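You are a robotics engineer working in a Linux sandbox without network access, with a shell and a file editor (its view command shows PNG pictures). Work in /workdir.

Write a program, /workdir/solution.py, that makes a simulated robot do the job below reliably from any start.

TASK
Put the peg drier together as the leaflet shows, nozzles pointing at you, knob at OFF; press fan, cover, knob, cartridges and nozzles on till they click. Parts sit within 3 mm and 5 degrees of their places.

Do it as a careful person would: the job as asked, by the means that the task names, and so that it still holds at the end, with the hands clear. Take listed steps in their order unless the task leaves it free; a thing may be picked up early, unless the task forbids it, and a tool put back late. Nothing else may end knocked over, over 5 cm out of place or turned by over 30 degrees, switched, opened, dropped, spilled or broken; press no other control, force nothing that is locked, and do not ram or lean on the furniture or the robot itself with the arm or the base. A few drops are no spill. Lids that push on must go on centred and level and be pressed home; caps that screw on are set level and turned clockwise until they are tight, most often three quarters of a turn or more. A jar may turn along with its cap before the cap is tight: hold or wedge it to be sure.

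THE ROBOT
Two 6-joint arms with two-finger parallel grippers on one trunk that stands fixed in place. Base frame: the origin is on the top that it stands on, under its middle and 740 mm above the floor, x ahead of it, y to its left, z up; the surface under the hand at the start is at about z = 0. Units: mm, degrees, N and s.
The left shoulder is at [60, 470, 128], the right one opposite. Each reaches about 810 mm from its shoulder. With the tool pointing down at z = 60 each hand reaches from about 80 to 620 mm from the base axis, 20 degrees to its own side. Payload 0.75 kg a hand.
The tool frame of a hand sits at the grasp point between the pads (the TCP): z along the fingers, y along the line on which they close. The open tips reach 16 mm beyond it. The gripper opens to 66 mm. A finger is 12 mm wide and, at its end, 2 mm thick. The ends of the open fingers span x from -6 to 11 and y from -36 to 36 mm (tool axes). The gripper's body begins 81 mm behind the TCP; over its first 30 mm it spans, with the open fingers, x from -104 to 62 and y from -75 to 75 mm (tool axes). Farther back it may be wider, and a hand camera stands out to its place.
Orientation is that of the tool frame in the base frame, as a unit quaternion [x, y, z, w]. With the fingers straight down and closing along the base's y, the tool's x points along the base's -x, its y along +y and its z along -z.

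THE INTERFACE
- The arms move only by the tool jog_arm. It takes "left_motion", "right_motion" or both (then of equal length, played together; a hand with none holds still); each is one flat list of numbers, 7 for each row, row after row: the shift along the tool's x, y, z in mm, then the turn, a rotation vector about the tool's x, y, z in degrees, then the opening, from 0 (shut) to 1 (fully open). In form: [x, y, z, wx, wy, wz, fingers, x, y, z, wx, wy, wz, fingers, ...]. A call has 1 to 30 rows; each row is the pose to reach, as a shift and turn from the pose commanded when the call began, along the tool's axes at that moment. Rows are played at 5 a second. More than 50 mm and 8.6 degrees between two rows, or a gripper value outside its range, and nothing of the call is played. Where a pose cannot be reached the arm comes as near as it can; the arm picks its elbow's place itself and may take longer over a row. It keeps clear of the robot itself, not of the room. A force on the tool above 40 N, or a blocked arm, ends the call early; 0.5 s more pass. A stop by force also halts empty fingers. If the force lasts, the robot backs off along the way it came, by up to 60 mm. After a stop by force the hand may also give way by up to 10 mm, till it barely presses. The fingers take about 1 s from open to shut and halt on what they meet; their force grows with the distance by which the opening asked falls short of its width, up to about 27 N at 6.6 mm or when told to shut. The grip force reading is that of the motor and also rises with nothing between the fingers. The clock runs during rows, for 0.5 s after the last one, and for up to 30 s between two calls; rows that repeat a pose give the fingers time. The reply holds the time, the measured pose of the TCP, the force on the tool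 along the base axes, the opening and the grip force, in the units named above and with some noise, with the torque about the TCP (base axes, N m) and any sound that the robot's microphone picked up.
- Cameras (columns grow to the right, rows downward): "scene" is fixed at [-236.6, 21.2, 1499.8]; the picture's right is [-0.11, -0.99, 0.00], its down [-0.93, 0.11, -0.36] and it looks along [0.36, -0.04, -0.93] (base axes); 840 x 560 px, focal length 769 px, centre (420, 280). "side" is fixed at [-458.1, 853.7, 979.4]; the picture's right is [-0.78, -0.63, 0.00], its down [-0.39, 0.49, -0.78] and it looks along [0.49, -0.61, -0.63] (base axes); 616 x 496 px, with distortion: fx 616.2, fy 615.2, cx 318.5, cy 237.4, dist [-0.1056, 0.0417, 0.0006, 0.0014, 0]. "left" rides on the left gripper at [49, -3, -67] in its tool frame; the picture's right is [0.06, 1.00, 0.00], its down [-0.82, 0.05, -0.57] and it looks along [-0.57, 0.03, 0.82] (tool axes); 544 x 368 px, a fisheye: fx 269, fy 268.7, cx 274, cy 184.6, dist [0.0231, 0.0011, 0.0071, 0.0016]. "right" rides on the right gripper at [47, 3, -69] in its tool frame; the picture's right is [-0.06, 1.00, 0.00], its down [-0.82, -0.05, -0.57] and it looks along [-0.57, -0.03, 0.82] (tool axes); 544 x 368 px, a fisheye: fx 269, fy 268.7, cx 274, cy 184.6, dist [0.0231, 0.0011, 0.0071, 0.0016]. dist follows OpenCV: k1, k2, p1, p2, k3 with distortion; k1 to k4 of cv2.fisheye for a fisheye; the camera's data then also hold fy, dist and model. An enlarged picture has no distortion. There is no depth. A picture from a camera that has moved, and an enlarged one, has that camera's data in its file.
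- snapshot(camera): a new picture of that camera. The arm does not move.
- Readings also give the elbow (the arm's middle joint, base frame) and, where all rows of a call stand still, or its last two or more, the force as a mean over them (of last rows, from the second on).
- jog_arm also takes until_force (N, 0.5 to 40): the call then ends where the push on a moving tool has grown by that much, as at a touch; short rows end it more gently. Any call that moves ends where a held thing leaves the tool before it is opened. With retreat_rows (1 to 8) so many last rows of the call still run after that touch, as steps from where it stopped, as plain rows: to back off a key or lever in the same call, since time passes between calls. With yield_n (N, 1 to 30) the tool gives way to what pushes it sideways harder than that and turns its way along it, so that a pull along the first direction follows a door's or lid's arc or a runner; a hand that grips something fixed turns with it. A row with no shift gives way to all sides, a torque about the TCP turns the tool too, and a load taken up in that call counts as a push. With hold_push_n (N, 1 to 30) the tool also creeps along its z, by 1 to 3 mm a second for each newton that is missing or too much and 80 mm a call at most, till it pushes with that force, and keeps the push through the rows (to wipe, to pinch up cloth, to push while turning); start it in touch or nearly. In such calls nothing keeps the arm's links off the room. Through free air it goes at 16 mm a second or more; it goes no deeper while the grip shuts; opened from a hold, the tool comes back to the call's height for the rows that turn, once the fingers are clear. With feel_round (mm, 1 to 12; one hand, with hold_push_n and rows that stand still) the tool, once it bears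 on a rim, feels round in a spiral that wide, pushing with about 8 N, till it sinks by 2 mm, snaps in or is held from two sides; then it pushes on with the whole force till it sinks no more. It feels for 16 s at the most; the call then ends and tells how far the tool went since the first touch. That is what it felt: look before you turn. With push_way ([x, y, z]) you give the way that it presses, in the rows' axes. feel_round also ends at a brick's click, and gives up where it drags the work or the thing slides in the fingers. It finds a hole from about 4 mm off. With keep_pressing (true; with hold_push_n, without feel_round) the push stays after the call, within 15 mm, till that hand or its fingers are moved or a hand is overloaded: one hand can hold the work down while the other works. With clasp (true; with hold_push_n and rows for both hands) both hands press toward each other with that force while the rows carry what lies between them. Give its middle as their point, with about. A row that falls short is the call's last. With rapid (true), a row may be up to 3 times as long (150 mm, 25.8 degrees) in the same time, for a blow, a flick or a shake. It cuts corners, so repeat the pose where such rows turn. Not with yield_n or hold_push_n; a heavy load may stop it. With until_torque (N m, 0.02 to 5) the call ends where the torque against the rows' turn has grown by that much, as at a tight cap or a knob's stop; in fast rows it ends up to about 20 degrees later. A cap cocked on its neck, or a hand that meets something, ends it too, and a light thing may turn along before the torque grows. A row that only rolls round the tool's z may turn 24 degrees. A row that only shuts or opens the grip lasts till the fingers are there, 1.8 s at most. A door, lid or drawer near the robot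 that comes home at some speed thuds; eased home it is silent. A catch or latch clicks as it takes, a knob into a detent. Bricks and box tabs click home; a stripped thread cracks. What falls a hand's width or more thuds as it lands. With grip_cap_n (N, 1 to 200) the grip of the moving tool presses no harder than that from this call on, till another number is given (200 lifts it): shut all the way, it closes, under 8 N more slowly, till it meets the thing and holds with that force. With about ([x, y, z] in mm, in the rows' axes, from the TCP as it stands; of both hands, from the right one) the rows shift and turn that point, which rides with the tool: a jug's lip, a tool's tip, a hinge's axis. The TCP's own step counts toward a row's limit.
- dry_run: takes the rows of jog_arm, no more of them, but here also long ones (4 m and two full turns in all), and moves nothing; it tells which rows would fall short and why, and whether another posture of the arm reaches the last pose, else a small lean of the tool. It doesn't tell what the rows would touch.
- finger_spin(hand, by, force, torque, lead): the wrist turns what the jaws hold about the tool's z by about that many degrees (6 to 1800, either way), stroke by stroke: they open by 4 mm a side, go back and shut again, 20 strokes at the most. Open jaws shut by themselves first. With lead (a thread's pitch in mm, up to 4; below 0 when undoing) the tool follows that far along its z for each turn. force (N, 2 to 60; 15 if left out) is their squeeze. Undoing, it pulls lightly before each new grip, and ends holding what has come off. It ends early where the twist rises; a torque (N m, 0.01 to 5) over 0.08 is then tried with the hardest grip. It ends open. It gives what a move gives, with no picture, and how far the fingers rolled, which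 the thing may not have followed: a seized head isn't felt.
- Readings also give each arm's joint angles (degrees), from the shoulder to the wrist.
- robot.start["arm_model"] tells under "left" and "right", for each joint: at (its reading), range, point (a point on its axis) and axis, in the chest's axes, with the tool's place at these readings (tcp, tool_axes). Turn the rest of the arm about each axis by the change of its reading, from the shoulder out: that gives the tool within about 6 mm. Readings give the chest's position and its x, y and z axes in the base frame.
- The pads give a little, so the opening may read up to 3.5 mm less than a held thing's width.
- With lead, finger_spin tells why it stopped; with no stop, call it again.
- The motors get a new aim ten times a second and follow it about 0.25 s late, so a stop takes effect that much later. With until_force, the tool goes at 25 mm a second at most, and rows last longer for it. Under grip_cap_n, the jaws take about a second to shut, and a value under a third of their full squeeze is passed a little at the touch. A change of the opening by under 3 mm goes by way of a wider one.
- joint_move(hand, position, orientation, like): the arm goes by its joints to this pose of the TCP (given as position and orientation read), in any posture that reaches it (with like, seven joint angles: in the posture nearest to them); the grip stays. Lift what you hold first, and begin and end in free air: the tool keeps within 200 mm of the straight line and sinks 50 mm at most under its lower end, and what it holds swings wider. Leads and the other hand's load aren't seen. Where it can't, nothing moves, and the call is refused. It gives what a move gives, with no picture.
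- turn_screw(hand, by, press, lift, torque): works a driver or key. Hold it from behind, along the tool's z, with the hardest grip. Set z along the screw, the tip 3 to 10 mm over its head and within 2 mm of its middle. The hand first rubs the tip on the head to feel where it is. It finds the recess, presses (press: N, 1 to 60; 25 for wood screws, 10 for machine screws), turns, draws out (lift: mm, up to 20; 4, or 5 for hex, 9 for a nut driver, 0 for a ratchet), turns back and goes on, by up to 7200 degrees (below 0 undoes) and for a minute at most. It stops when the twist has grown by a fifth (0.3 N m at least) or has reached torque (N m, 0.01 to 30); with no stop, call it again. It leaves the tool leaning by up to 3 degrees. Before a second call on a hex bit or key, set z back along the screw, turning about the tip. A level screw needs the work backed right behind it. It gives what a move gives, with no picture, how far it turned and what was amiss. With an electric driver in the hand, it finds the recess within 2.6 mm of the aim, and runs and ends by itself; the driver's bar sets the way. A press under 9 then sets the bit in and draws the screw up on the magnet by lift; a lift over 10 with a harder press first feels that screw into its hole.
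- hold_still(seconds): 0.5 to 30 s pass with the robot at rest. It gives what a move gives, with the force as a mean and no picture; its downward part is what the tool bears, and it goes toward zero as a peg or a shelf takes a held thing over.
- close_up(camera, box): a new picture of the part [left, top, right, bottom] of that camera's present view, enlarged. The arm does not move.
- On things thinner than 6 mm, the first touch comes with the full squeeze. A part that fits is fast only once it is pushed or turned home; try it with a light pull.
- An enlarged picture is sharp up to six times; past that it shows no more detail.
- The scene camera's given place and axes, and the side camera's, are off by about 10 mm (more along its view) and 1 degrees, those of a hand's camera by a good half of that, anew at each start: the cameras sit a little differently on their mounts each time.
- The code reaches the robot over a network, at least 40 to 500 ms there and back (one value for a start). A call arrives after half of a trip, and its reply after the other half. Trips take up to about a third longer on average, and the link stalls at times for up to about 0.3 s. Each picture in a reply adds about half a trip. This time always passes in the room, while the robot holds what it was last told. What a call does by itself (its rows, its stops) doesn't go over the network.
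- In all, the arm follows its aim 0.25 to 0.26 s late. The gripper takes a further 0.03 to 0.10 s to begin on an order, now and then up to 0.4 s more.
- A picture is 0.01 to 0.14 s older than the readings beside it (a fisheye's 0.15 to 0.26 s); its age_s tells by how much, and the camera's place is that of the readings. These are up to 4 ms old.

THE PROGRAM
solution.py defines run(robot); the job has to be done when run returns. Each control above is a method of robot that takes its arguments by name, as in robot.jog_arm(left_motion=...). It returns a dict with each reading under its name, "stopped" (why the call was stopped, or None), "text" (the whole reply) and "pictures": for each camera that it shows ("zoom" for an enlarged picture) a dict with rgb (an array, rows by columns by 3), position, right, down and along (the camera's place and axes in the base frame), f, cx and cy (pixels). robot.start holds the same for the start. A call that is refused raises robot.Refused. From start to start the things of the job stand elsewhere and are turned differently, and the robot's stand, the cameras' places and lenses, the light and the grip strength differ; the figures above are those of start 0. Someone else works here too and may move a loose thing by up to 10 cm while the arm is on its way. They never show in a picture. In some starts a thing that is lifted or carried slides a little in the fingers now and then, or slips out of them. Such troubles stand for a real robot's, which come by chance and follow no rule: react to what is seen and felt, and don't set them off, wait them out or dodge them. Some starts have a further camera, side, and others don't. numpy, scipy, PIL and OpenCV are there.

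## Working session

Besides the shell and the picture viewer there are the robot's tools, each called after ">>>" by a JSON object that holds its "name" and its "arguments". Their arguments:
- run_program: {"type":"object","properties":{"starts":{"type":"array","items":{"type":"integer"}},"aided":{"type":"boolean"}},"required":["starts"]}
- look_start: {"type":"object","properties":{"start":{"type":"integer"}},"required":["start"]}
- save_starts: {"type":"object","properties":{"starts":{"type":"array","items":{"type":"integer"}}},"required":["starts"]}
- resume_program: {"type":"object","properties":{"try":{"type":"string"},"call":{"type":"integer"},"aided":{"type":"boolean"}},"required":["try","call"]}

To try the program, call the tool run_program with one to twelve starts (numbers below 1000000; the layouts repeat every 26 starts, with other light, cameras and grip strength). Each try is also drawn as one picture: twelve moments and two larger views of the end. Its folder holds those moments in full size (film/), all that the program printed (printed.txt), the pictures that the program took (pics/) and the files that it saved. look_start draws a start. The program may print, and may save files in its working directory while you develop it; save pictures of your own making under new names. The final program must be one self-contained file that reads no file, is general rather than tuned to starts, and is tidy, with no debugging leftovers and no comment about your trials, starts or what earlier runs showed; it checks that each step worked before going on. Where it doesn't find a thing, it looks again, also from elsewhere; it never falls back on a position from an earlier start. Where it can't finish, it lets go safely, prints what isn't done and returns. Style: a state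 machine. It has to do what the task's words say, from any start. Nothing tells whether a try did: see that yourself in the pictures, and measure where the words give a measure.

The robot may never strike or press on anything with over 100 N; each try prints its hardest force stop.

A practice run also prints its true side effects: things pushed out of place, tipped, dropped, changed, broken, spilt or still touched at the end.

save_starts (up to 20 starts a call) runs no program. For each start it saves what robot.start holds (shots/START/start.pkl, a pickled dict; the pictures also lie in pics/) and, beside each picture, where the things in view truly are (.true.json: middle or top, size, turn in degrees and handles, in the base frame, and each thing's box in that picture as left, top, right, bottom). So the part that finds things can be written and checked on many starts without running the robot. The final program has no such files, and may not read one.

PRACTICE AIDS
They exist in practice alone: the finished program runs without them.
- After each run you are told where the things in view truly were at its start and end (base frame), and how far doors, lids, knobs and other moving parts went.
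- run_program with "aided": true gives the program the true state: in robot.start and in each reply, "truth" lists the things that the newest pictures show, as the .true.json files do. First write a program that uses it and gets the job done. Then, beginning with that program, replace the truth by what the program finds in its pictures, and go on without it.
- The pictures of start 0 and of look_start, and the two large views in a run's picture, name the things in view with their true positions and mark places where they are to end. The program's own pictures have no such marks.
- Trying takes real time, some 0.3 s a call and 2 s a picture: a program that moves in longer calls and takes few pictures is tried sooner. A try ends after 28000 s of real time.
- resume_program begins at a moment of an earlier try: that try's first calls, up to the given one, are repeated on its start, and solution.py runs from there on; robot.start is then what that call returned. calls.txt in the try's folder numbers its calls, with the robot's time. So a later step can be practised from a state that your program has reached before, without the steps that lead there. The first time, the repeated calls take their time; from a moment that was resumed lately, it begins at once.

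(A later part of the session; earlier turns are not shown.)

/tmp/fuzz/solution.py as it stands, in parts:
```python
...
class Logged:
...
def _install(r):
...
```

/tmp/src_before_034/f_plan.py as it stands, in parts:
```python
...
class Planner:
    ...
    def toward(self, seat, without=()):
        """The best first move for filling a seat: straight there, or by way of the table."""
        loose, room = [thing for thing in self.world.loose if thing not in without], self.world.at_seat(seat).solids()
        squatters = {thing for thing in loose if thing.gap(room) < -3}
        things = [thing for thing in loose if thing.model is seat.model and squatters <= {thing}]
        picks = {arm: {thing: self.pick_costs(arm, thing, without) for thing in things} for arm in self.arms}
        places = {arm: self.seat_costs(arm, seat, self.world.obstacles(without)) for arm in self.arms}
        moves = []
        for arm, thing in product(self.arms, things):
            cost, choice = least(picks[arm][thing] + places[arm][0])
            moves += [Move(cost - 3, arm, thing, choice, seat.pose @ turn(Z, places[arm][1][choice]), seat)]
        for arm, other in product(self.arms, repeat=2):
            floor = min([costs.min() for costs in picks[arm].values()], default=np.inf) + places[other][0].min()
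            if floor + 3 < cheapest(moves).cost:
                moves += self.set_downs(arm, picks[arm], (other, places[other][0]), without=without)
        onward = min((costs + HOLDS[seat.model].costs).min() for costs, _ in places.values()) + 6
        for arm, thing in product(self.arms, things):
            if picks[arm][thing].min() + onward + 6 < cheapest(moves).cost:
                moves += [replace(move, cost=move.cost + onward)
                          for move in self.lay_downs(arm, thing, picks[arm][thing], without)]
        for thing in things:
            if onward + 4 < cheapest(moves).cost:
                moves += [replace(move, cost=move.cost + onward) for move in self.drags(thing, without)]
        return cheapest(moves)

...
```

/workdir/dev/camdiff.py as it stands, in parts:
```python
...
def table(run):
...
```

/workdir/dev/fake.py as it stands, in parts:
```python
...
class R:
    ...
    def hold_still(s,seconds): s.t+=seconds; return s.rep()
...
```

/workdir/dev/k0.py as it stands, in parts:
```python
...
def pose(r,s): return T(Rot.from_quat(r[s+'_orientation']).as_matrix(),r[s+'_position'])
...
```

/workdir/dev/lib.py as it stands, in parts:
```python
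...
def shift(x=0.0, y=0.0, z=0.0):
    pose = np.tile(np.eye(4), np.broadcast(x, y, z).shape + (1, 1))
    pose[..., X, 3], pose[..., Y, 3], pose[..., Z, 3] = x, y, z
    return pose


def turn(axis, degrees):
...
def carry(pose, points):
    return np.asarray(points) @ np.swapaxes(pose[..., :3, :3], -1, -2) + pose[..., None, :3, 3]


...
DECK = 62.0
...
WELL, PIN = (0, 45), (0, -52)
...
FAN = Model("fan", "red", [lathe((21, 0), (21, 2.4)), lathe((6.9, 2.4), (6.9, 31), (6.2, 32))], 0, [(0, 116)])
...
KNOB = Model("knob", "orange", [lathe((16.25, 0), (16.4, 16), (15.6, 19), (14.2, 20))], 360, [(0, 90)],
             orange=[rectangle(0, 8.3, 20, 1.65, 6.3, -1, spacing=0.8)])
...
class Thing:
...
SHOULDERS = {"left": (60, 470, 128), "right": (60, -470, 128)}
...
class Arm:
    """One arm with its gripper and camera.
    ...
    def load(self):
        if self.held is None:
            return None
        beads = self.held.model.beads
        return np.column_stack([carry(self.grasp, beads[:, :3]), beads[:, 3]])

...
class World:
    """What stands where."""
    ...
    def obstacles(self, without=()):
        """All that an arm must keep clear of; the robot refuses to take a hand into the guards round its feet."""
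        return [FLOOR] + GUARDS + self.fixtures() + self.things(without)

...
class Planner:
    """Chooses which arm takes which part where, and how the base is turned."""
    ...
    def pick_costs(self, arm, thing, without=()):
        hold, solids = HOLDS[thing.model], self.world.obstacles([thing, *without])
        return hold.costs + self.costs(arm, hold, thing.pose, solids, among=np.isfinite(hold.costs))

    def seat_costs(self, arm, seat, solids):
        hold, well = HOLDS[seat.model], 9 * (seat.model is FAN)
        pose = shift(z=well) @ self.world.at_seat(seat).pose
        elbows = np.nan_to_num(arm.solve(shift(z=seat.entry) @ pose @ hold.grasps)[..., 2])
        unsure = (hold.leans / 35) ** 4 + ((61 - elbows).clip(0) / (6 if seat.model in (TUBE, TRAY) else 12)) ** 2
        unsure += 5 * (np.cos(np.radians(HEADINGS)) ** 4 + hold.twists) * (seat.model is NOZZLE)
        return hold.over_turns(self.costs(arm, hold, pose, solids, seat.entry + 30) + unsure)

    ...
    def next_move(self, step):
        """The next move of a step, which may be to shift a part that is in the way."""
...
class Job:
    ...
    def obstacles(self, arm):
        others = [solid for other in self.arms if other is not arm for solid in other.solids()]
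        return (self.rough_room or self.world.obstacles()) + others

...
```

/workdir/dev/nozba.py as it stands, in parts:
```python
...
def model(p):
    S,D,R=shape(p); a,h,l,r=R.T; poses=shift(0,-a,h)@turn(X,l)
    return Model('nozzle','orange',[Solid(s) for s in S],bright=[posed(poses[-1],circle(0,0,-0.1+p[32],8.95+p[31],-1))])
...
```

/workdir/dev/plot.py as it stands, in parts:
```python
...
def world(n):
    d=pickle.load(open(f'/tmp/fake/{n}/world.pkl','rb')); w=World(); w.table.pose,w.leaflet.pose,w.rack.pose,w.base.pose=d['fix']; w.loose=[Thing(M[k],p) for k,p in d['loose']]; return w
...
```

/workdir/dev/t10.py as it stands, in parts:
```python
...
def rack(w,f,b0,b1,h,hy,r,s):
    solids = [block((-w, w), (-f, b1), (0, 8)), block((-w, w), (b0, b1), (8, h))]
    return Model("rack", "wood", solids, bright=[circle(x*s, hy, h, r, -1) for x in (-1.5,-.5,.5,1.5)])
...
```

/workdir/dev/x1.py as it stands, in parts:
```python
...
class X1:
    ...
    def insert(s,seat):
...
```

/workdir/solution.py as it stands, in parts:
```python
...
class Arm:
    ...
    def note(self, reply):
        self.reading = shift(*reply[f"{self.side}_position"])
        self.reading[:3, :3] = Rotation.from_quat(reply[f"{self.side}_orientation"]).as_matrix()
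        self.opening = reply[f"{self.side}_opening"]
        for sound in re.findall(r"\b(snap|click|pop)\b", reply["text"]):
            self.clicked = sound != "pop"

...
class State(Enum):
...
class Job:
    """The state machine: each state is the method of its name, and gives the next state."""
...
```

```bash
cd /workdir && cat dev/replay.py; cat build.py; cat dev/harness.py; ls runs/036_start388; sed -n 600,720p runs/036_start388/calls.txt | cut -c1-150
```

```text
import sys,glob,json,pickle; sys.path.insert(0,'/workdir/dev')
from dbg import *
from PIL import Image
def picture(f):
    j=json.load(open(f[:-4]+'.json')); j=j.get('camera',j) if isinstance(j.get('camera'),dict) else j
    return {**{k:(np.array(v) if isinstance(v,list) else v) for k,v in j.items()},'rgb':np.array(Image.open(f).convert('RGB'))}
class Replay:
    def __init__(s,run,gain=1):
        d=f'/workdir/runs/{run}/pics'; s.gain=gain; s.start=dict(pictures={c:s.get(f'{d}/000_{c}.png') for c in ('scene','left','right')})
        s.files=iter(sorted(glob.glob(d+'/*_zoom.png'),key=lambda f:int(f.split('/')[-1].split('_')[0])))
    def get(s,f):
        p=picture(f); p['rgb']=(p['rgb']*float(s.gain)).clip(0,255).astype('u1'); return p
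    def close_up(s,camera,box): return dict(pictures=dict(zoom=s.get(next(s.files))))
def first_view(run,gain=1):
    v=scene_view(Replay(run,gain)); v.screens=[s.at(p) for h in SHOULDERS for body,p in zip((UPPER_ARM,LOWER_ARM,GRIPPER),links(shift(*SHOULDERS[h]),STOWED)) for s in body]; return v
import sys,glob
src=''.join(open(f).read() for f in sorted(glob.glob('/workdir/src/*.py')))
open('/workdir/dev/lib.py','w').write(src)
if len(sys.argv)>1:
    if sys.argv[1]=='final': open('/workdir/solution.py','w').write(src)
    else: open('/workdir/solution.py','w').write(src+'\n\n'+open('/workdir/dev/harness.py').read()+'\n\n'+''.join(open(f'/workdir/dev/{a}.py').read() for a in sys.argv[1:] if a!='dev'))
# ===== development harness (not part of the final program)
import sys as _sys, pickle as _pk, time as _time, os as _os, traceback as _tb
_sys.path.insert(0,'/workdir/dev')
np.set_printoptions(linewidth=200,suppress=True,precision=1)
class Logged:
    def __init__(s,robot): s._r=robot; s.start=robot.start; s.Refused=robot.Refused; s.n=0; s.last=robot.start; s.truth=robot.start.get('truth'); s.f=open('texts.txt','w'); s.t=0; s.pic=None
    def __getattr__(s,name):
        def call(**k):
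            r=getattr(s._r,name)(**k); s.n+=1
            if 'left_position' in r: s.last=r; s.t=r['time_s']
            if r.get('truth'): s.truth=r['truth']
            e=extra(r); s.pending=(s.n,name,k,{a:b for a,b in r.items() if a not in('pictures','text')},e); s.dump()
            s.f.write(f"#{s.n} {name} {({a:(b if not a.endswith('_motion') else (len(b)//7,b[-7:])) for a,b in k.items()})}\n"+e+'\n'); s.f.flush()
            if name=='jog_arm' and ('heard' in e or r['stopped'] or 'reach' in e): note('   !',' | '.join(x for x in e.split(' | ')[1:] if not x.startswith('stops so'))[:200])
            return r
        return call
    def dump(s):
        n,name,k,r,e=s.pending; job=globals().get('JOB'); arms=getattr(job,'arms',[])
        row=dict(n=n,name=name,args=k,reply=r,extra=e,state=getattr(job,'state',None),goal=getattr(job,'goal',None),base=job.world.base.pose if hasattr(job,'world') else None,
                 arms={a.side:dict(aim=a.aim,cal=(a.offsets,a.mount,a.foot),held=a.held and a.held.model.name,grasp=a.grasp) for a in arms})
        with open('calls.pkl','ab') as f: _pk.dump(row,f)
def extra(r): return ' | '.join(l for l in r['text'].split('\n') if l and not l.startswith(('left_','right_','chest','left joints','right joints','truth')))
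_log=None
def note(*a):
    global _log
    _log=_log or open('log.txt','w'); print(*a,file=_log,flush=True)
NAMES={'peg drier base':BASE,'air filter':FILTER,'drip tray':TRAY,'riser tube':TUBE,'fan wheel':FAN,'filter cover':COVER,'timer knob':KNOB,'scent cartridge':CARTRIDGE,'air nozzle':NOZZLE}
def save_view(view,items,name):
    import dbg
    _os.makedirs('fits',exist_ok=True)
    cv2.imwrite(f'fits/{name}.jpg',dbg.draw(view,items,text=name),[1,80])
    _pk.dump(dict(jpg=cv2.imencode('.jpg',(view.rgb*140).clip(0,255).astype('u1'),[1,97])[1],f=view.f,centre=view.centre,pose=view.pose,
                  screens=[(s.corners.astype('f4'),s.planes.astype('f4')) for s in view.screens if len(view.rgb)>600 or s.hides(view.eye,view.eye+600*unit(s.corners[:3]*.9+.1*s.corners.mean(0)-view.eye),0).any()],items=[(m.name,p) for m,p in items]),open(f'fits/{name}.pkl','wb'))
def _install(r):
    g=globals(); fit0=fit; play0=Arm.play; inner=[0]
    def fit1(views,model,pose,spread,reach,pivot=None,tries=5):
        out=fit0(views,model,pose,spread,reach,pivot,tries); caller=_sys._getframe(1)
        while caller.f_code.co_name=='<genexpr>' or caller.f_code.co_name=='best_of': caller=caller.f_back
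        who=caller.f_code.co_name
        if who=='fit_held' and tries==1: return out
        if who in ('sight','measure_held','measure_base','line_up','check','calibrate','examine','inspect','fit_held','measure_seat','measure','confirm'):
            inner[0]+=1; name=f'{r.n:04d}_{who}_{model.name}'; pv=shift(*carry(pose,[model.middle])[0]) if pivot is None else pivot
            if who!='confirm' or out[1]>.4: note(f'    fit {name} a={out[1]:.2f}',motion_of(inv(pv)@out[0]@inv(pose)@pv))
            v=views[-1]
            if out[1]>=getattr(v,'best',{}).get(name,0): v.best={**getattr(v,'best',{}),name:out[1]}; save_view(v,[(model,out[0])],name)
        return out
    g['fit']=fit1
    find0=World.find_parts
    def find1(w,view):
        find0(w,view); save_view(view,[(t.model,t.pose) for t in w.loose+[w.base]],f'{r.n:04d}_survey')
        note('    missing',[m.name for m in HOLDS for _ in range(w.missing(m))],'base',place_of(w.base.pose),yaw_of(w.base.pose).round(1))
    World.find_parts=find1
    def traced(name):
        f0=getattr(Arm,name)
        def f(arm,goal,point,*a,**k):
            try: return f0(arm,goal,point,*a,**k)
            finally: note(f'      {name}{a or ""} #{r.n} miss',arm.miss(goal,point),'rot',motion_of(inv(goal)@arm.tool)[3:],*(['h',JOB.height().round(1),'off',JOB.offset()] if arm.held and JOB.state in ('enter','press') else []),'F',np.array(r.last[arm.side+'_ft_force']).round(0))
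        setattr(Arm,name,f)
    traced('ease'); traced('press')
    peek0=Job.peek
    def peek1(job,arm,seat):
        q,sh=peek0(job,arm,seat); note('    peek',place_of(arm.tool_at(q))-place_of(job.tool_for(seat.entry+30)),f'shown {sh:.2f} q3 {q[2]:.0f}'); return q,sh
    Job.peek=peek1
    touch0=Job.touch_down; lower0=Arm.lower; hs=[]
    def lower1(arm,d):
        lower0(arm,d); hs.append(JOB.height())
    def touch1(job,arm,h):
        hs[:]=[job.height()]; o=job.offset(); n=r.n
        try: touch0(job,arm,h)
        finally: note(f'      touch({h}) #{n}-{r.n}',np.array(hs),'off',o,job.offset(),'F',np.array(r.last[arm.side+'_ft_force']).round(0))
    Arm.lower=lower1; Job.touch_down=touch1
    def state(name):
        f0=getattr(Job,name)
        def f(job):
            global JOB
            JOB=job; job.state=name; c=_time.process_time(); note(f'{name.upper()} #{r.n} t={r.t:.0f}')
            try: return f0(job)
            except (Setback,r.Refused) as e: note('  SETBACK',e,f'#{r.n}'); raise
            finally:
                m=job.move
                if name=='plan' and m.arm: h=m.hold; note('  ==',m.arm.side,m.thing.model.name,m.thing.middle.round(0),f'tilt {tilt_of(m.thing.pose):.0f} lean {h.leans[m.choice[0],0]} head {HEADINGS[m.choice[1]]} cost {m.cost:.1f}','seat' if m.seat else 'drag' if m.dragged else 'table',place_of(m.goal),f'cpu {_time.process_time()-c:.1f}')
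                if name=='pick': note('    opening',m.arm.opening)
                if name in ('check','set_down','calibrate','survey') and r.truth:
                    P=job.world.base.pose if name in ('calibrate','survey') else job.goal; model=BASE if name in ('calibrate','survey') else m.thing.model
                    tb=[t for t in r.truth if NAMES.get(t['name']) is BASE]
                    for t in r.truth:
                        d=np.array(t['centre'])-carry(P,[model.middle])[0]
                        if NAMES.get(t['name']) is model and norm(d[:2])<40: note('    truth-goal',d,'yaw',wrap(t['yaw']-yaw_of(P)).round(1),'tilt',t['tilt'])
        setattr(Job,name,f)
    for s in State:
        if s is not State.DONE: state(s.name.lower())
def run(robot):
    import builtins; said=[]
    def quiet(*a,**k):
        if 'file' in k: return builtins.print(*a,**k)
        said.append(' '.join(map(str,a)))
    globals()['print']=quiet
    r=Logged(robot); _install(r); job=Job(r)
    try: job.run()
    except Exception: builtins.print(_tb.format_exc()[-900:]); note(_tb.format_exc())
    builtins.print(said[-1][:200] if said else '',f'calls {r.n} t={r.t:.0f} cpu={_time.process_time():.0f} setbacks {job.setbacks}')
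calls.txt
film
film.png
pics
printed.txt
solution.py
600 894.6 s jog_arm
601 901.6 s jog_arm
602 902.8 s hold_still
603 903.0 s close_up
604 904.2 s hold_still
605 904.4 s close_up
606 906.8 s jog_arm
607 907.9 s jog_arm
608 909.0 s jog_arm
609 909.9 s jog_arm
610 910.8 s jog_arm
611 911.6 s jog_arm
612 912.5 s jog_arm
613 913.4 s jog_arm
614 914.3 s jog_arm
615 915.1 s jog_arm
616 916.0 s jog_arm
617 916.9 s jog_arm
618 918.0 s jog_arm
619 919.3 s jog_arm
620 920.4 s jog_arm
621 921.6 s jog_arm
622 923.7 s jog_arm
623 924.9 s hold_still
624 925.0 s close_up
625 926.1 s joint_move
626 927.0 s joint_move
627 932.7 s jog_arm
628 934.6 s jog_arm
629 935.5 s joint_move
630 935.9 s close_up
631 936.3 s close_up
632 936.6 s close_up
633 937.0 s close_up
634 937.3 s close_up
635 937.6 s close_up
636 938.0 s close_up
637 938.3 s close_up
638 938.6 s close_up
639 939.0 s close_up
640 939.3 s close_up
641 955.3 s joint_move
642 956.2 s joint_move
643 962.1 s jog_arm
644 963.3 s hold_still
645 963.4 s close_up
646 966.2 s jog_arm
647 967.4 s hold_still
648 967.5 s close_up
649 974.2 s joint_move
650 975.1 s joint_move
651 981.0 s jog_arm
652 982.8 s jog_arm
653 983.7 s joint_move
654 984.1 s close_up
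655 984.4 s close_up
656 984.8 s close_up
657 985.1 s close_up
658 985.4 s close_up
659 985.7 s close_up
660 986.1 s close_up
661 986.5 s close_up
662 986.9 s close_up
663 987.1 s close_up
664 987.5 s close_up
665 1006.4 s jog_arm
666 1007.3 s joint_move
667 1007.7 s close_up
668 1008.0 s close_up
669 1008.4 s close_up
670 1008.7 s close_up
671 1009.0 s close_up
672 1009.4 s close_up
673 1010.0 s close_up
674 1010.4 s close_up
675 1010.7 s close_up
676 1011.0 s close_up
677 1011.4 s close_up
678 1017.3 s jog_arm
679 1018.2 s joint_move
680 1022.9 s jog_arm
681 1023.8 s joint_move
682 1024.2 s close_up
683 1024.5 s close_up
684 1024.9 s close_up
685 1025.2 s close_up
686 1025.6 s close_up
687 1025.9 s close_up
688 1026.2 s close_up
689 1026.6 s close_up
690 1026.9 s close_up
691 1027.2 s close_up
692 1027.5 s close_up
693 1034.2 s joint_move
694 1035.1 s joint_move
695 1039.8 s jog_arm
696 1040.2 s close_up
697 1040.5 s close_up
698 1040.9 s close_up
699 1041.2 s close_up
700 1041.5 s close_up
701 1041.8 s close_up
702 1042.2 s close_up
703 1042.5 s close_up
704 1042.8 s close_up
705 1043.1 s close_up
706 1043.5 s close_up
707 1063.1 s jog_arm
708 1064.0 s joint_move
709 1064.4 s close_up
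710 1064.7 s close_up
711 1065.1 s close_up
712 1065.4 s close_up
713 1065.7 s close_up
714 1066.0 s close_up
715 1066.4 s close_up
716 1066.7 s close_up
717 1067.1 s close_up
718 1067.4 s close_up
719 1067.7 s close_up
720 1073.2 s jog_arm
```

```bash
cd /workdir && cat > dev/y7.py <<'EOF'
import sys,time; sys.path.insert(0,'/workdir/dev')
from replay import *
base=shift(312,78,DECK)@turn(Z,-90); w=World(); w.leaflet.pose,w.table.pose,w.rack.pose,err=pickle.load(open('/tmp/y6.pkl','rb')); w.base.pose=base
class R:
    start=pickle.load(open('/workdir/shots/24/start.pkl','rb'))
arms=[Arm(R,s) for s in SHOULDERS]; pl=Planner(w,arms)
def case(name,index,pose,rest=True):
    for k,s in enumerate(w.seats): s.filled=k<index or (index==6 and k==7)
    seat=w.seats[index]; t=Thing(seat.model,pose,True); w.loose=[t]
    step=next(st for st in w.steps if seat in st); m=pl.next_move(step)
    print(name,'pick',[round(float(pl.pick_costs(a,t).min()),1) for a in arms],'seat with',[round(float(pl.seat_costs(a,seat,w.obstacles())[0].min()),1) for a in arms],
          'without',[round(float(pl.seat_costs(a,seat,w.obstacles([t]))[0].min()),1) for a in arms],'->',round(m.cost,1),m.arm and m.arm.side,'seat' if m.seat else 'drag' if m.dragged else 'table')
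def on(pose,model,z): return shift(z=z-carry(pose,model.corners)[:,2].min())@pose
home=base@shift(-120)
case('tray offset',6,home@shift(-3.2,2.1))
case('tray rolled',6,home@shift(-0.7,0.2,7.2)@turn(Y,-9.8))
case('tray rolled 18 sunk',6,home@shift(-0.2,0.3,3.6)@turn(Y,-18))
case('tray yawed on collars',6,home@shift(6,3,7)@turn(Z,25))
case('tray beside',6,home@shift(20,3,7))
case('fan on deck',0,base@shift(40,45,0))
case('fan lying on deck',0,on(base@shift(40,45,0)@FAN.lies[0],FAN,DECK))
case('fan tipped in well',0,base@shift(*WELL,-8)@turn(X,20))
case('cover askew',2,base@shift(*WELL,15)@shift(5)@turn(X,12))
case('knob on deck',5,base@shift(*PIN)@shift(25,0,0))
case('knob lying on deck',5,on(base@shift(*PIN)@shift(25,0,0)@KNOB.lies[0],KNOB,DECK))
case('nozzle tipped',15,base@w.seats[15].pose@shift(z=12)@turn(Y,15))
EOF
python build.py && time python dev/y7.py
```

```text
tray offset pick [3.1, inf] seat with [inf, inf] without [3.1, inf] -> inf None table
tray rolled pick [2.2, inf] seat with [6.3, inf] without [3.1, inf] -> 5.5 left seat
tray rolled 18 sunk pick [inf, inf] seat with [inf, inf] without [3.1, inf] -> inf None table
tray yawed on collars pick [1.8, inf] seat with [inf, inf] without [3.1, inf] -> inf None table
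tray beside pick [3.5, inf] seat with [3.1, inf] without [3.1, inf] -> inf None table
fan on deck pick [0.3, 0.8] seat with [1.8, 2.7] without [1.8, 2.6] -> -1.0 left seat
fan lying on deck pick [inf, 6.0] seat with [1.8, 3.5] without [1.8, 2.6] -> 10.3 right table
fan tipped in well pick [1.3, 3.0] seat with [1.8, 3.2] without [1.8, 2.6] -> 0.1 left seat
cover askew pick [0.6, 1.5] seat with [4.0, 5.9] without [1.2, 1.8] -> 1.9 left seat
knob on deck pick [2.3, 2.7] seat with [2.3, 2.8] without [2.3, 2.8] -> 1.6 left seat
knob lying on deck pick [3.7, 6.6] seat with [2.3, 2.8] without [2.3, 2.8] -> 20.7 left table
nozzle tipped pick [1.7, 0.1] seat with [10.8, 16.5] without [6.0, 0.8] -> 10.6 left seat
real	0m13.613s
user	0m22.059s
sys	0m0.336s
```

>>> {"name": "save_starts", "arguments": {"starts": [388]}}

```text
shots/388: start.pkl, pics/000_scene.true.json, pics/000_right.true.json, pics/000_left.true.json, pics/000_side.true.json
```

```bash
cd /workdir && grep -n "robot.start\|\.start\[" src/*.py; cat dev/blind.py; sed -n 1,140p src/d_arm.py
```

```text
src/d_arm.py:106:        self.note(robot.start)
src/d_arm.py:108:        self.lens = robot.start["pictures"][side]
src/d_arm.py:399:    size = np.array(robot.start["pictures"][camera]["rgb"].shape[1::-1])
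src/d_arm.py:408:    wide = robot.start["pictures"]["scene"]
src/h_job.py:57:        self.scene_error, self.dazzled = np.eye(4), white_of(robot.start["pictures"]["scene"]).max() > 225
src/h_job.py:129:        world, eye = self.world, self.robot.start["pictures"]["scene"]["position"]
# experiment: the scene view is ignored for all fixtures; stops after the first survey
def run(robot):
    g=globals(); fx0=find_fixture; r=Logged(robot); _install(r); n=[0]; said=[]
    def fx(view,model,*a):
        n[0]+=1; scene=view.size[0]>1000
        if not scene: save_view(view,[],f'{r.n:04d}_raw_{model.name}')
        try: p=fx0(view,model,*a)
        except Setback: said.append(f'{model.name} {"scene" if scene else "hand"} FAILED'); raise
        ag=fit([view],model,p,[10,10,.3,.2,.2,2],3,tries=1)[1]
        said.append(f'{model.name} {"scene" if scene else "hand"} {p[0,3]:.0f} {p[1,3]:.0f} {yaw_of(p):.0f} a{ag:.2f}')
        if scene: raise Setback('blinded')
        save_view(view,[(model,p)],f'{r.n:04d}_fixture_{model.name}')
        return p
    g['find_fixture']=fx
    Job.search=lambda job: State.DONE
    g['MOST_SETBACKS']=3
    job=Job(r)
    try: job.run()
    except Exception: print(_tb.format_exc()[-900:])
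    print('; '.join(said))


# ---------------------------------------------------------------- the arms

SHOULDERS = {"left": (60, 470, 128), "right": (60, -470, 128)}
SENSES = {"left": (-1, 1, 1, -1, 1, -1), "right": (1, 1, 1, 1, 1, 1)}
ELBOW, FOREARM, HAND = (59.55, 0, 300), 300.0, 199.8
LOWEST = np.array([-110, -70, 20, -150, 10, -168.0])
HIGHEST = np.array([110, 66, 160, 150, 120, 168.0])
STOWED = np.array([0, -12, 38, 0, 30, 0.0])
SWUNG_IN = {"left": np.array([-60, 25, 30, 0, 20, 0.0]), "right": np.array([60, 25, 30, 0, 20, 0.0])}
FRICTION = np.array([0.11, 0.05, 0.1, 0.14, 0.19, 0.12])
FRICTION_PER_LOAD = np.array([0, 0.72, 0.5, 0, 0.3, 0])
LEAST_REVERSAL = np.array([0.06, 0.3, 0.3, 0.25, 0.25, 0.2])
STIFFNESS = np.array([1100, 6900, 5900, 1200, 1300, 1000.0])
FULL_OPENING = 66.0
PAD = 10.0
PAD_POINT = np.array([0, 0, PAD])

FINGER = np.array([[16, -2, 8, 0, 2], [-42, -24, 24, 5, 27], [-56, -29, 27, 7, 27], [-74, -21, 18, 7, 27.0]])
UPPER_ARM = [block((-25, 25), (-25, 25), (130, 315))]
LOWER_ARM = [block((-45, 45), (-48, 48), (-30, 100)), block((-28, 28), (-28, 28), (90, 180)),
             block((-45, 45), (-48, 48), (170, 330))]
GRIPPER = [block((-22, 28), (-76, 76), (-105, -72)), block((-40, 14), (-24, 24), (-135, -85)),
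           block((-118, -62), (-23, 23), (-138, -93)), block((-65, -40), (-15, 15), (-135, -110)),
           block((38, 64), (-16, 16), (-98, -72)), block((-35, 35), (-40, 40), (-220, -135))]
LINK_BEADS = [np.vstack([solid.beads() for solid in link]) + [0, 0, 0, 4] for link in (UPPER_ARM, LOWER_ARM, GRIPPER)]


def finger_points(opening, way):
    """Points on the surface of one finger; FINGER holds its sections as z, x from, x to, y from, y to."""
    heights = np.array([16, 10, 2, -8, -19, -30, -42, -56, -74])
    sections = np.array([np.interp(-heights, -FINGER[:, 0], column) for column in FINGER.T]).T
    return np.array([(x, way * (opening / 2 + y), z) for z, x0, x1, y0, y1 in sections
                     for x in (x0, (x0 + x1) / 2, x1) for y in (y0, y1)])


def hand_beads(opening):
    points = np.vstack([finger_points(opening, way) for way in (-1, 1)])
    return np.vstack([LINK_BEADS[2], np.column_stack([points, np.zeros(len(points))])])


def links(foot, joints):
    """The poses of upper arm, forearm and tool."""
    waist, shoulder, elbow, roll, pitch, spin = np.moveaxis(joints, -1, 0)
    upper = foot @ turn(Z, waist) @ turn(Y, shoulder)
    lower = upper @ shift(*ELBOW) @ turn(Y, elbow)
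    return upper, lower, lower @ shift(z=FOREARM) @ turn(Z, roll) @ turn(Y, pitch) @ turn(Z, spin) @ shift(z=HAND)


def solve(foot, tool):
    """The joint angles for tool poses; not a number where the arm is too short."""
    tool = inv(foot) @ tool
    x, y, z = np.moveaxis(place_of(tool) - HAND * tool[..., :3, Z], -1, 0)
    upper, crook, out = norm(np.array(ELBOW)), np.arctan2(ELBOW[X], ELBOW[Z]), np.hypot(x, y)
    cosine = (out ** 2 + z ** 2 - upper ** 2 - FOREARM ** 2) / (2 * upper * FOREARM)
    bend = np.arccos(np.where(np.abs(cosine) < 1.01, cosine.clip(-1, 1), np.nan))
    lean = np.arctan2(out, z) - np.arctan2(FOREARM * np.sin(bend), upper + FOREARM * np.cos(bend))
    waist, shoulder, elbow = np.degrees([np.arctan2(y, x), lean - crook, bend + crook])
    wrist = turn(Y, -shoulder - elbow) @ turn(Z, -waist) @ tool
    roll, spin = np.arctan2(wrist[..., Y, Z], wrist[..., X, Z]), np.arctan2(wrist[..., Z, Y], -wrist[..., Z, X])
    return np.stack([waist, shoulder, elbow, np.degrees(roll), tilt_of(wrist), np.degrees(spin)], -1)


def slack(joints):
    """How far the joints are from a limit, or the wrist from the waist's axis; negative if not allowed."""
    wrist_out = np.sin(np.radians(joints[..., 1] + 11)) + np.sin(np.radians(joints[..., 1] + joints[..., 2]))
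    room = np.minimum(np.minimum(joints - LOWEST, HIGHEST - joints).min(-1), 100 * (wrist_out - 0.3))
    return np.nan_to_num(room, nan=-99.0)


def sag_of(joints):
    """How far gravity pulls each joint past its command."""
    shoulder, elbow, roll, pitch = np.radians(joints[1:5])
    upper, lower = np.sin(shoulder + 0.2), np.sin(shoulder + elbow)
    hand = lower * np.cos(pitch) + np.cos(shoulder + elbow) * np.sin(pitch) * np.cos(roll)
    return np.array([0, 0.655 * upper + 0.635 * lower + 0.05 * hand, 0.52 * lower + 0.06 * hand, 0, 0.25 * hand, 0])


def sweep(turns):
    """About how far any point of the arm moves at the most when the joints turn by these angles."""
    return np.radians(np.abs(turns)) @ [500, 500, 400, 180, 200, 100]


def between(start, end, spacing):
    return np.linspace(start, end, 2 + int(sweep(end - start) / spacing))


class Setback(Exception):
    """A step did not work; the job looks again and plans anew."""


class Arm:
    """One arm with its gripper and camera.

    `reading`, `aim` and commands are in the robot's own terms; `joints` and `tool` are corrected by the
    calibration, which is `foot`, `offsets` and `mount`. Straight moves stop short of the solids in `bounds`.
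    """

    def __init__(self, robot, side):
        self.robot, self.side = robot, side
        self.nominal = self.foot = shift(*SHOULDERS[side])
        self.offsets, self.mount = np.zeros(6), np.eye(4)
        self.held, self.grasp, self.grip, self.bounds = None, None, 1.0, []
        self.ways, self.bias, self.clicked = np.zeros(6), np.zeros(6), False
        self.note(robot.start)
        self.aim = self.reading
        self.lens = robot.start["pictures"][side]
        self.white, self.bracket = white_of(self.lens), inv(self.reading) @ camera_pose(self.lens)

    def note(self, reply):
        self.reading = shift(*reply[f"{self.side}_position"])
        self.reading[:3, :3] = Rotation.from_quat(reply[f"{self.side}_orientation"]).as_matrix()
        self.opening = reply[f"{self.side}_opening"]
        for sound in re.findall(r"\b(snap|click|pop)\b", reply["text"]):
            self.clicked = sound != "pop"

    def solve(self, tool):
        return solve(self.foot, tool)

    def tool_at(self, joints):
        return links(self.foot, joints)[2]

    @property
    def joints(self):
        return solve(self.nominal, self.reading) + self.offsets

    @property
    def command(self):
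        return solve(self.nominal, self.aim) + self.offsets

    @property
    def tool(self):
        return self.tool_at(self.joints)

    @property
    def camera(self):
        """The camera's pose in the tool frame."""
        return self.bracket @ self.mount
```

```bash
cd /workdir && cp -r src dev/src_036 && python - <<'EOF'
p='src/f_plan.py'; s=open(p).read()
old='''        places = {arm: self.seat_costs(arm, seat, self.world.obstacles(without)) for arm in self.arms}
'''
new='''        solids = self.world.obstacles([*without, *(things if len(things) == 1 else ())])
        places = {arm: self.seat_costs(arm, seat, solids) for arm in self.arms}
'''
assert s.count(old)==1
open(p,'w').write(s.replace(old,new))
EOF
python build.py && time python dev/y7.py; sed -n 140,430p src/d_arm.py
```

```text
tray offset pick [3.1, inf] seat with [inf, inf] without [3.1, inf] -> 5.0 left seat
tray rolled pick [2.2, inf] seat with [6.3, inf] without [3.1, inf] -> 3.9 left seat
tray rolled 18 sunk pick [inf, inf] seat with [inf, inf] without [3.1, inf] -> inf None table
tray yawed on collars pick [1.8, inf] seat with [inf, inf] without [3.1, inf] -> 2.4 left seat
tray beside pick [3.5, inf] seat with [3.1, inf] without [3.1, inf] -> 3.9 left seat
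fan on deck pick [0.3, 0.8] seat with [1.8, 2.7] without [1.8, 2.6] -> -1.0 left seat
fan lying on deck pick [inf, 6.0] seat with [1.8, 3.5] without [1.8, 2.6] -> 10.3 right table
fan tipped in well pick [1.3, 3.0] seat with [1.8, 3.2] without [1.8, 2.6] -> 0.1 left seat
cover askew pick [0.6, 1.5] seat with [4.0, 5.9] without [1.2, 1.8] -> -1.2 left seat
knob on deck pick [2.3, 2.7] seat with [2.3, 2.8] without [2.3, 2.8] -> 1.6 left seat
knob lying on deck pick [3.7, 6.6] seat with [2.3, 2.8] without [2.3, 2.8] -> 20.7 left table
nozzle tipped pick [1.7, 0.1] seat with [10.8, 16.5] without [6.0, 0.8] -> -1.9 right seat

    @property
    def carried(self):
        """The held part, where it is now."""
        return Thing(self.held.model, self.tool @ self.grasp)

    def slopes(self, point):
        """How a point of the tool moves with each joint, in mm a degree."""
        places = carry(self.tool_at(self.joints + 0.01 * np.eye(7, 6)), [point])[:, 0]
        return (places[:6] - places[6]).T / 0.01

    def fingers(self):
        return [Solid(finger_points(self.opening, way)).at(self.tool) for way in (-1, 1)]

    def solids(self, joints=None):
        poses = links(self.foot, self.joints if joints is None else joints)
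        fingers = [Solid(finger_points(self.opening, way)) for way in (-1, 1)]
        bodies = UPPER_ARM, LOWER_ARM, GRIPPER + fingers
        return [solid.at(pose) for body, pose in zip(bodies, poses) for solid in body]

    def gaps(self, joints, solids, opening=None, load=None, limit=30):
        """The room round the arm in each of the postures, with the beads of a load given in the tool frame."""
        hand = hand_beads(self.opening if opening is None else opening)
        beads = [*LINK_BEADS[:2], hand if load is None else np.vstack([hand, load])]
        centres = np.concatenate([carry(pose, b[:, :3]) for pose, b in zip(links(self.foot, joints), beads)], -2)
        return clearance(centres, np.concatenate([b[:, 3] for b in beads]), solids, limit)

    def load(self):
        if self.held is None:
            return None
        beads = self.held.model.beads
        return np.column_stack([carry(self.grasp, beads[:, :3]), beads[:, 3]])

    def pixels(self, points):
        """Where the hand's camera shows points that are given in the tool frame."""
        local = carry(inv(self.camera), points)
        angles = np.arctan2(norm(local[:, :2]), local[:, Z])[:, None]
        return unit(local[:, :2]) * angles * self.lens["f"] + [self.lens["cx"], self.lens["cy"]]

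    def sees(self, points, solids):
        """Which points the hand's camera sees past the solids; both are given in the tool frame."""
        pixels, size = self.pixels(points), np.array(self.lens["rgb"].shape[1::-1])
        hidden = np.any([solid.hides(place_of(self.camera), points, 2) for solid in solids], 0)
        return ((pixels > 15) & (pixels < size - 15)).all(1) & ~hidden

    def look(self, points):
        """An enlarged picture that holds the given points, taken once the arm has come to rest."""
        self.note(self.robot.hold_still(seconds=0.5))
        picture = close_up(self.robot, self.side, self.pixels(carry(inv(self.tool), points)))
        view = View.of(picture, self.tool @ self.camera, self.white)
        view.screens = self.fingers()
        return view

    def rows(self, commands):
        """The rows of a call that commands these postures."""
        poses = links(self.nominal, np.asarray(commands) - self.offsets)[2]
        return poses, np.column_stack([motion_of(inv(self.aim) @ poses), np.full(len(poses), self.grip)])

    def jog(self, commands):
        jog_together({self: commands})

    def take_aim(self, command):
        """Gives a command outright; jogs count from the commanded pose, which the readings do not tell."""
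        aim = links(self.nominal, command - self.offsets)[2]
        place, turned = place_of(aim).tolist(), Rotation.from_matrix(aim[:3, :3]).as_quat().tolist()
        like = np.insert((command - self.offsets) * SENSES[self.side], 2, 0).tolist()
        with suppress(self.robot.Refused):
            self.note(self.robot.joint_move(hand=self.side, position=place, orientation=turned, like=like))
            self.aim, self.bias = aim, np.zeros(6)

    def take_command(self):
        """Gives the first command; an elbow that is nearly straight, or past it, is bent the usual way."""
        self.take_aim(self.command + max(35 - self.command[2], 0) * np.array([0, -0.7, 1, 0, -0.3, 0]))

    def settle(self):
        """Takes back any push, leaving the tool where it is."""
        self.bias = np.zeros(6)
        self.take_aim(self.command_for(self.joints, 0))

    def command_for(self, joints, ways, torques=0.0):
        """The command that takes the joints to a posture along these ways, against gravity, friction and torques."""
        load = torques / STIFFNESS - sag_of(joints)
        return joints + self.bias + load + ways * (FRICTION + FRICTION_PER_LOAD * np.abs(load))

    def learn(self, before):
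        """Corrects the commands' bias by what the joints did in a move through free air."""
        surplus = self.command - self.command_for(self.joints, self.ways)
        telling = ((self.joints - before) * self.ways > 0.2) | (surplus * self.ways > 0)
        self.bias += 0.7 * telling * surplus.clip(-0.7, 0.7)

    def play(self, commands):
        """Plays commanded postures, adding rows where a step is too long for one."""
        rows = [self.command]
        for end in commands:
            tools = self.tool_at(np.linspace(rows[-1], end, 11))
            steps = 10 * motion_of(inv(tools[:-1]) @ tools[1:])
            count = 1 + int(max(norm(steps[:, :3]).max() / 47, norm(steps[:, 3:]).max() / 8.2))
            rows += list(np.linspace(rows[-1], end, count + 1)[1:])
        rows = np.array(rows[1:])
        while len(rows):
            count = np.sum(np.maximum.accumulate(norm(self.rows(rows[:30])[1][:, 3:6])) < 165)
            self.jog(rows[:count])
            rows = rows[count:]

    def follow(self, path):
        """Takes the joints through the postures in free air."""
        commands, before = [], self.joints
        for last, joints in zip([before, *path], path):
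            self.ways = np.where(np.abs(joints - last) > 0.1, np.sign(joints - last), self.ways)
            commands += [self.command_for(joints, self.ways)]
        self.play(commands)
        self.learn(before)
        if norm(motion_of(inv(self.tool_at(path[-1])) @ self.tool) * [1, 1, 1, 3, 3, 3]) > 45:
            raise Setback(f"the {self.side} arm did not get where it was sent")

    def line(self, goal, step=15.0, least=1.0):
        """Moves the tool straight toward the goal, by `step` mm a row; there must be room for the least share."""
        start = self.tool
        motion = motion_of(inv(start) @ goal)
        count = 1 + int(max(norm(motion[:3]), 4 * norm(motion[3:])) / step)
        path = self.solve(start @ pose_of(motion * np.linspace(0, 1, count + 1)[:, None]))
        gaps = self.gaps(np.nan_to_num(path), self.bounds)
        free = np.cumprod((slack(path) > -4)[1:] & (gaps[1:] > min(gaps[0] - 1, -4)))
        if free.mean() < least:
            raise Setback(f"the {self.side} arm has no room for a straight move")
        self.follow(path[1:1 + free.sum()])

    def reachable(self, tool):
        """The posture for a pose of the tool that is close by."""
        joints = self.solve(tool)
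        if not np.abs(joints - self.joints).max() < 45:
            raise Setback(f"the {self.side} arm cannot reach its aim")
        return joints

    def glide(self, command, point, step):
        """Changes the command evenly, by `step` mm a row at a point of the tool."""
        count = 1 + int(norm(self.slopes(point) @ (command - self.command)) / step)
        self.play(np.linspace(self.command, command, count + 1)[1:])

    def ease(self, goal, point):
        """A short move in free air that puts a point of the tool in its place, sparing the joints small reversals."""
        joints, slopes = self.joints, self.slopes(point)
        steps = self.reachable(goal) - joints
        idle = np.abs(steps) < np.where(np.sign(steps) == self.ways, 0.03, LEAST_REVERSAL)
        missing, free = slopes @ (steps * idle), slopes * ~idle
        steps = steps * ~idle + np.linalg.solve(free.T @ free + np.eye(6), free.T @ missing)
        self.ways = np.where(idle, self.ways, np.sign(steps))
        self.glide(np.where(idle, self.command, self.command_for(joints + steps, self.ways)), point, 6)
        self.learn(joints)

    def miss(self, goal, point):
        """How far a point of the tool is from where it would be at the goal."""
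        return (carry(self.tool, [point]) - carry(goal, [point]))[0]

    def home_in(self, goal, point, way, tolerance):
        """Nears the goal along the way in ever shorter steps, till a point of the tool is on the line to it."""
        for distance in (11, 7, 5, 3.5, 2.5):
            self.ease(shift(*-distance * way) @ goal, point)
            if distance <= 7 and norm(np.cross(self.miss(goal, point), way)) < tolerance:
                break

    def lower(self, depth):
        """Shifts the command straight down."""
        self.glide(self.reachable(shift(z=-depth) @ self.tool_at(self.command)), np.zeros(3), 2.5)

    def press(self, goal, point, force):
        """Commands what it takes to bear straight down at a point of the tool, with the tool at the goal."""
        torques = -force * np.degrees(self.slopes(point)[Z])
        loaded = np.abs(torques) > 30 * abs(force)
        self.ways = np.where(loaded, np.sign(torques), self.ways)
        self.glide(self.command_for(self.reachable(goal), loaded * self.ways, torques), point, 3)

    def drag(self, goal, force):
        """The commands that take the tool to a goal close by while the pads bear with a force."""
        joints = self.reachable(goal)
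        self.ways = np.where(np.abs(joints - self.joints) > 0.1, np.sign(joints - self.joints), 0)
        command = self.command_for(joints, self.ways, np.degrees(force @ self.slopes(PAD_POINT)))
        return np.linspace(self.command, command, 4)[1:]

    def route(self, goal, solids):
        """The shortest way to a posture, over a few in between; it may be narrow only near its ends."""
        start, load = self.joints, self.load()
        ends = np.array([start, goal])
        end_gaps = self.gaps(ends, solids, load=load) - 2
        lifts = [end - [0, lift, 0, 0, 0, 0] for end in (start, goal) for lift in (8, 18, 35)]
        random = np.random.default_rng(0)
        for count, widening, room in ((0, 0.15, 22), (40, 0.15, 22), (120, 0.07, 16), (160, 0.03, 10), (200, 0, 6)):
            shares = random.uniform(-0.25, 1.25, size=(count, 6)).clip(0, 1)
            shares[::3] = random.integers(2, size=(len(shares[::3]), 1))
            strays = random.normal(size=(count, 6)) * [15, 15, 20, 15, 20, 15] - [0, 15, 10, 0, 0, 0]
            mixes = start + shares * (goal - start) + strays * random.uniform(0.3, 1.1, size=(count, 1))
            stops = np.vstack([lifts, mixes])
            stops = np.vstack([start, goal, stops[(self.gaps(stops, solids, load=load) > 10) & (slack(stops) > 0)]])
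            lengths, checked = norm((stops[:, None] - stops) * [1, 1, 1, 0.5, 0.5, 0.3]) + 10, set()
            for _ in range(200):
                total, before = dijkstra(lengths, indices=0, return_predecessors=True)
                if np.isinf(total[1]):
                    break
                order = [1]
                while order[0] != 0:
                    order.insert(0, before[order[0]])
                for a, b in set(zip(order, order[1:])) - checked:
                    way = between(stops[a], stops[b], 20)
                    need = (end_gaps + widening * sweep(way[:, None] - ends)).min(1).clip(None, room)
                    if (self.gaps(way, solids, load=load) < need).any():
                        lengths[a, b] = lengths[b, a] = 0
                        break
                    checked.add((a, b))
                else:
                    return stops[order]
        raise Setback(f"no clear way for the {self.side} arm")

    def travel(self, goal, solids):
        """Moves to a posture by a clear way, starting and stopping gently."""
        if slack(goal) < -4:
            raise Setback(f"the {self.side} arm cannot reach its aim")
        stops = self.route(goal, solids)
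        dense = np.vstack([between(a, b, 8) for a, b in zip(stops, stops[1:])])
        poses = self.tool_at(dense)
        steps = motion_of(inv(poses[:-1]) @ poses[1:])
        paces = np.maximum(norm(steps[:, :3]) / 36, norm(steps[:, 3:]) / 7)
        clock = np.append(0, np.maximum(paces, np.abs(np.diff(dense, axis=0)).max(1) / 9).cumsum())
        count = int(clock[-1]) + 3
        speeds = np.minimum(1, np.minimum(np.arange(1, count + 1), np.arange(count, 0, -1)) / 3)
        times = speeds.cumsum() / speeds.sum() * clock[-1]
        self.bias = np.zeros(6)
        self.follow(np.array([np.interp(times, clock, column) for column in dense.T]).T)
        if np.abs(self.bias).max() > 0.45:
            self.take_aim(self.command)

    def back_off(self, solids):
        """Draws the hand out of a tight place, straight up or along the fingers."""
        options = np.array([shift(z=50) @ self.tool] + ([] if self.held else [self.tool @ shift(z=-50)]))
        options = options[slack(self.solve(options)) > -4]
        gap, *gaps = self.gaps(np.vstack([self.joints, self.solve(options)]), solids, load=self.load())
        if gap < min(12, max(gaps, default=-np.inf) + 2):
            self.line(options[np.argmax(gaps)], 8)

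        self.grip = float(np.clip(opening / FULL_OPENING, 0, 1))
        self.jog([self.command] * 2)


def jog_together(commands):
    """Plays commanded postures for one arm, or as many for each of both, in one call."""
    plans = {arm: arm.rows(postures) for arm, postures in commands.items()}
    motions = {f"{arm.side}_motion": rows.ravel().round(3).tolist() for arm, (_, rows) in plans.items()}
    reply = next(iter(plans)).robot.jog_arm(**motions)
    for arm, (poses, _) in plans.items():
        arm.note(reply)
        arm.aim, arm.bias = (arm.reading, np.zeros(6)) if reply["stopped"] else (poses[-1], arm.bias)
    if reply["stopped"]:
        raise Setback(reply["stopped"])
    if "out of reach" in reply["text"]:
        raise Setback("a pose was out of reach")


def close_up(robot, camera, pixels):
    """An enlarged picture of the part of a camera's view that holds the given pixels."""
    size = np.array(robot.start["pictures"][camera]["rgb"].shape[1::-1])
    low, high = pixels.min(0).clip(0, size - 60), pixels.max(0).clip(60, size)
    spare = np.maximum(60 - (high - low), 0) / 2
    box = np.append(low - spare, high + spare).round().astype(int).tolist()
    return robot.close_up(camera=camera, box=box)["pictures"]["zoom"]


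def scene_view(robot, scale=0.8):
    """Enlarged pictures of the table from the scene camera, joined into one that looks straight down."""
    wide = robot.start["pictures"]["scene"]
    camera = View.of(wide, camera_pose(wide), white_of(wide))
    space = block((-130, 780), (-680, 640), (0, 170)).corners
    ground = np.array([camera.point_at(pixel, 0) for pixel in camera.pixels(space)])
    left, far, size = ground[:, Y].max(), ground[:, X].max(), (np.ptp(ground, axis=0)[[Y, X]] / scale).astype(int)
    grid = np.mgrid[:size[1], :size[0]].astype(np.float32) * scale
    spots = camera.pixels(np.dstack([far - grid[0], left - grid[1], 0 * grid[0]]))
    pixels = camera.pixels(space).clip(0, camera.size)
    zoom = np.clip(camera.depths(np.array([300, 0, 0])) / camera.f / scale, 1.5, 3.5)
    counts = np.ceil(np.ptp(pixels, axis=0) / camera.size * zoom - 0.2).astype(int)
    cuts = [np.linspace(low, high, count + 1) for low, high, count in zip(pixels.min(0), pixels.max(0), counts)]
    rgb = sample(wide["rgb"], spots) * 0
    for (x0, x1), (y0, y1) in product(*(zip(cut, cut[1:]) for cut in cuts)):
        inside = cv2.inRange(spots, (x0 - 0.5, y0 - 0.5), (x1 - 0.5, y1 - 0.5)) > 0
        if inside.mean() > 0.002:
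            tile = close_up(robot, "scene", np.array([(x0 - 3, y0 - 3), (x1 + 3, y1 + 3)]))
            within = (spots[inside] - camera.centre) * tile["f"] / camera.f + [tile["cx"] - 0.5, tile["cy"] - 0.5]
            full = np.zeros_like(spots)
            full[inside] = within
            rgb[inside] = sample(tile["rgb"], full)[inside]
    picture = {"rgb": rgb, "known": rgb.any(2, keepdims=True), "f": camera.eye[Z] / scale,
               "cx": (left - camera.eye[Y]) / scale + 0.5, "cy": (far - camera.eye[X]) / scale + 0.5}
    return View.of(picture, shift(*camera.eye) @ turn(Z, -90) @ turn(X, 180), white_of(wide))
real	0m12.783s
user	0m19.379s
sys	0m0.300s
```

```bash
cd /workdir && cat > dev/res388.py <<'EOF'
# resumes with the first parts seated; stops once both trays are in
def run(robot):
    r=Logged(robot); r.start=_pk.load(open('/workdir/shots/388/start.pkl','rb')); _install(r); job=Job(r)
    now=r.hold_still(seconds=0.5)
    for arm in job.arms: arm.note(now); arm.aim=arm.reading
    for s in job.world.seats[:6]+[job.world.seats[7]]: s.filled=True
    plan0=Job.plan
    Job.plan=lambda job: State.INSPECT if job.world.seats[6].filled else plan0(job)
    globals()['MOST_SETBACKS']=12
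    try: job.run()
    except Exception: print(_tb.format_exc()[-900:])
    print('calls',r.n,'setbacks',job.setbacks,'tray filled',job.world.seats[6].filled)
EOF
python build.py res388 && python -m py_compile solution.py
```

```text
(no output)
```

>>> {"name": "resume_program", "arguments": {"try": "036_start388", "call": 629}}

```text
start 388: the program ran to its end; ended at 1372 s after 351 calls; force stops 0; side effects: none; picture: runs/038_start388/film.png
truly, at the start (base frame, mm): peg drier base middle [325.0, 79.0, 38.0], turned -1.0 degrees; air filter middle [268.0, 447.0, 13.0], turned -40.0 degrees; drip tray middle [429.0, 284.0, 8.0], turned -113.0 degrees; drip tray middle [411.0, 461.0, 8.0], turned -25.0 degrees; riser tube middle [363.0, -69.0, 82.0], turned -87.0 degrees; riser tube middle [178.0, -214.0, 82.0], turned 68.0 degrees; riser tube middle [235.0, -318.0, 82.0], turned -144.0 degrees; riser tube middle [667.0, -425.0, 82.0], turned 116.0 degrees; fan wheel middle [121.0, 228.0, 16.0], turned 141.0 degrees; filter cover middle [33.0, 331.0, 13.0], turned -77.0 degrees; timer knob middle [162.0, -118.0, 10.0], turned -160.0 degrees; scent cartridge middle [107.0, -299.0, 20.0], turned 36.0 degrees; scent cartridge middle [258.0, -127.0, 20.0], turned -119.0 degrees; air nozzle middle [195.0, -235.0, 15.0], turned 125.0 degrees; air nozzle middle [376.0, -235.0, 51.0], turned -106.0 degrees; air nozzle middle [219.0, -412.0, 43.0], turned -112.0 degrees
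truly, at the end (base frame, mm): peg drier base middle [312.0, 78.0, 38.0], turned -90.0 degrees; air filter middle [356.0, 78.0, 68.0], turned -133.0 degrees; drip tray middle [312.0, 198.0, 70.0], turned -90.0 degrees; drip tray middle [312.0, -42.0, 70.0], turned -90.0 degrees; riser tube middle [397.0, -505.0, 82.0], turned -147.0 degrees; riser tube middle [178.0, -214.0, 82.0], turned 68.0 degrees; riser tube middle [235.0, -318.0, 82.0], turned -144.0 degrees; riser tube middle [667.0, -425.0, 82.0], turned 116.0 degrees; fan wheel middle [357.0, 78.0, 58.0], turned -40.0 degrees; filter cover middle [357.0, 78.0, 75.0], turned -169.0 degrees; timer knob middle [260.0, 79.0, 73.0], turned -91.0 degrees; scent cartridge middle [307.0, 136.0, 82.0], turned 90.0 degrees; scent cartridge middle [306.0, 20.0, 82.0], turned 90.0 degrees; air nozzle middle [195.0, -235.0, 15.0], turned 125.0 degrees; air nozzle middle [376.0, -235.0, 51.0], turned -106.0 degrees; air nozzle middle [219.0, -412.0, 43.0], turned -112.0 degrees
LINE_UP: the tray does not go home
The drier is put together.
calls 351 setbacks 1 tray filled True
```

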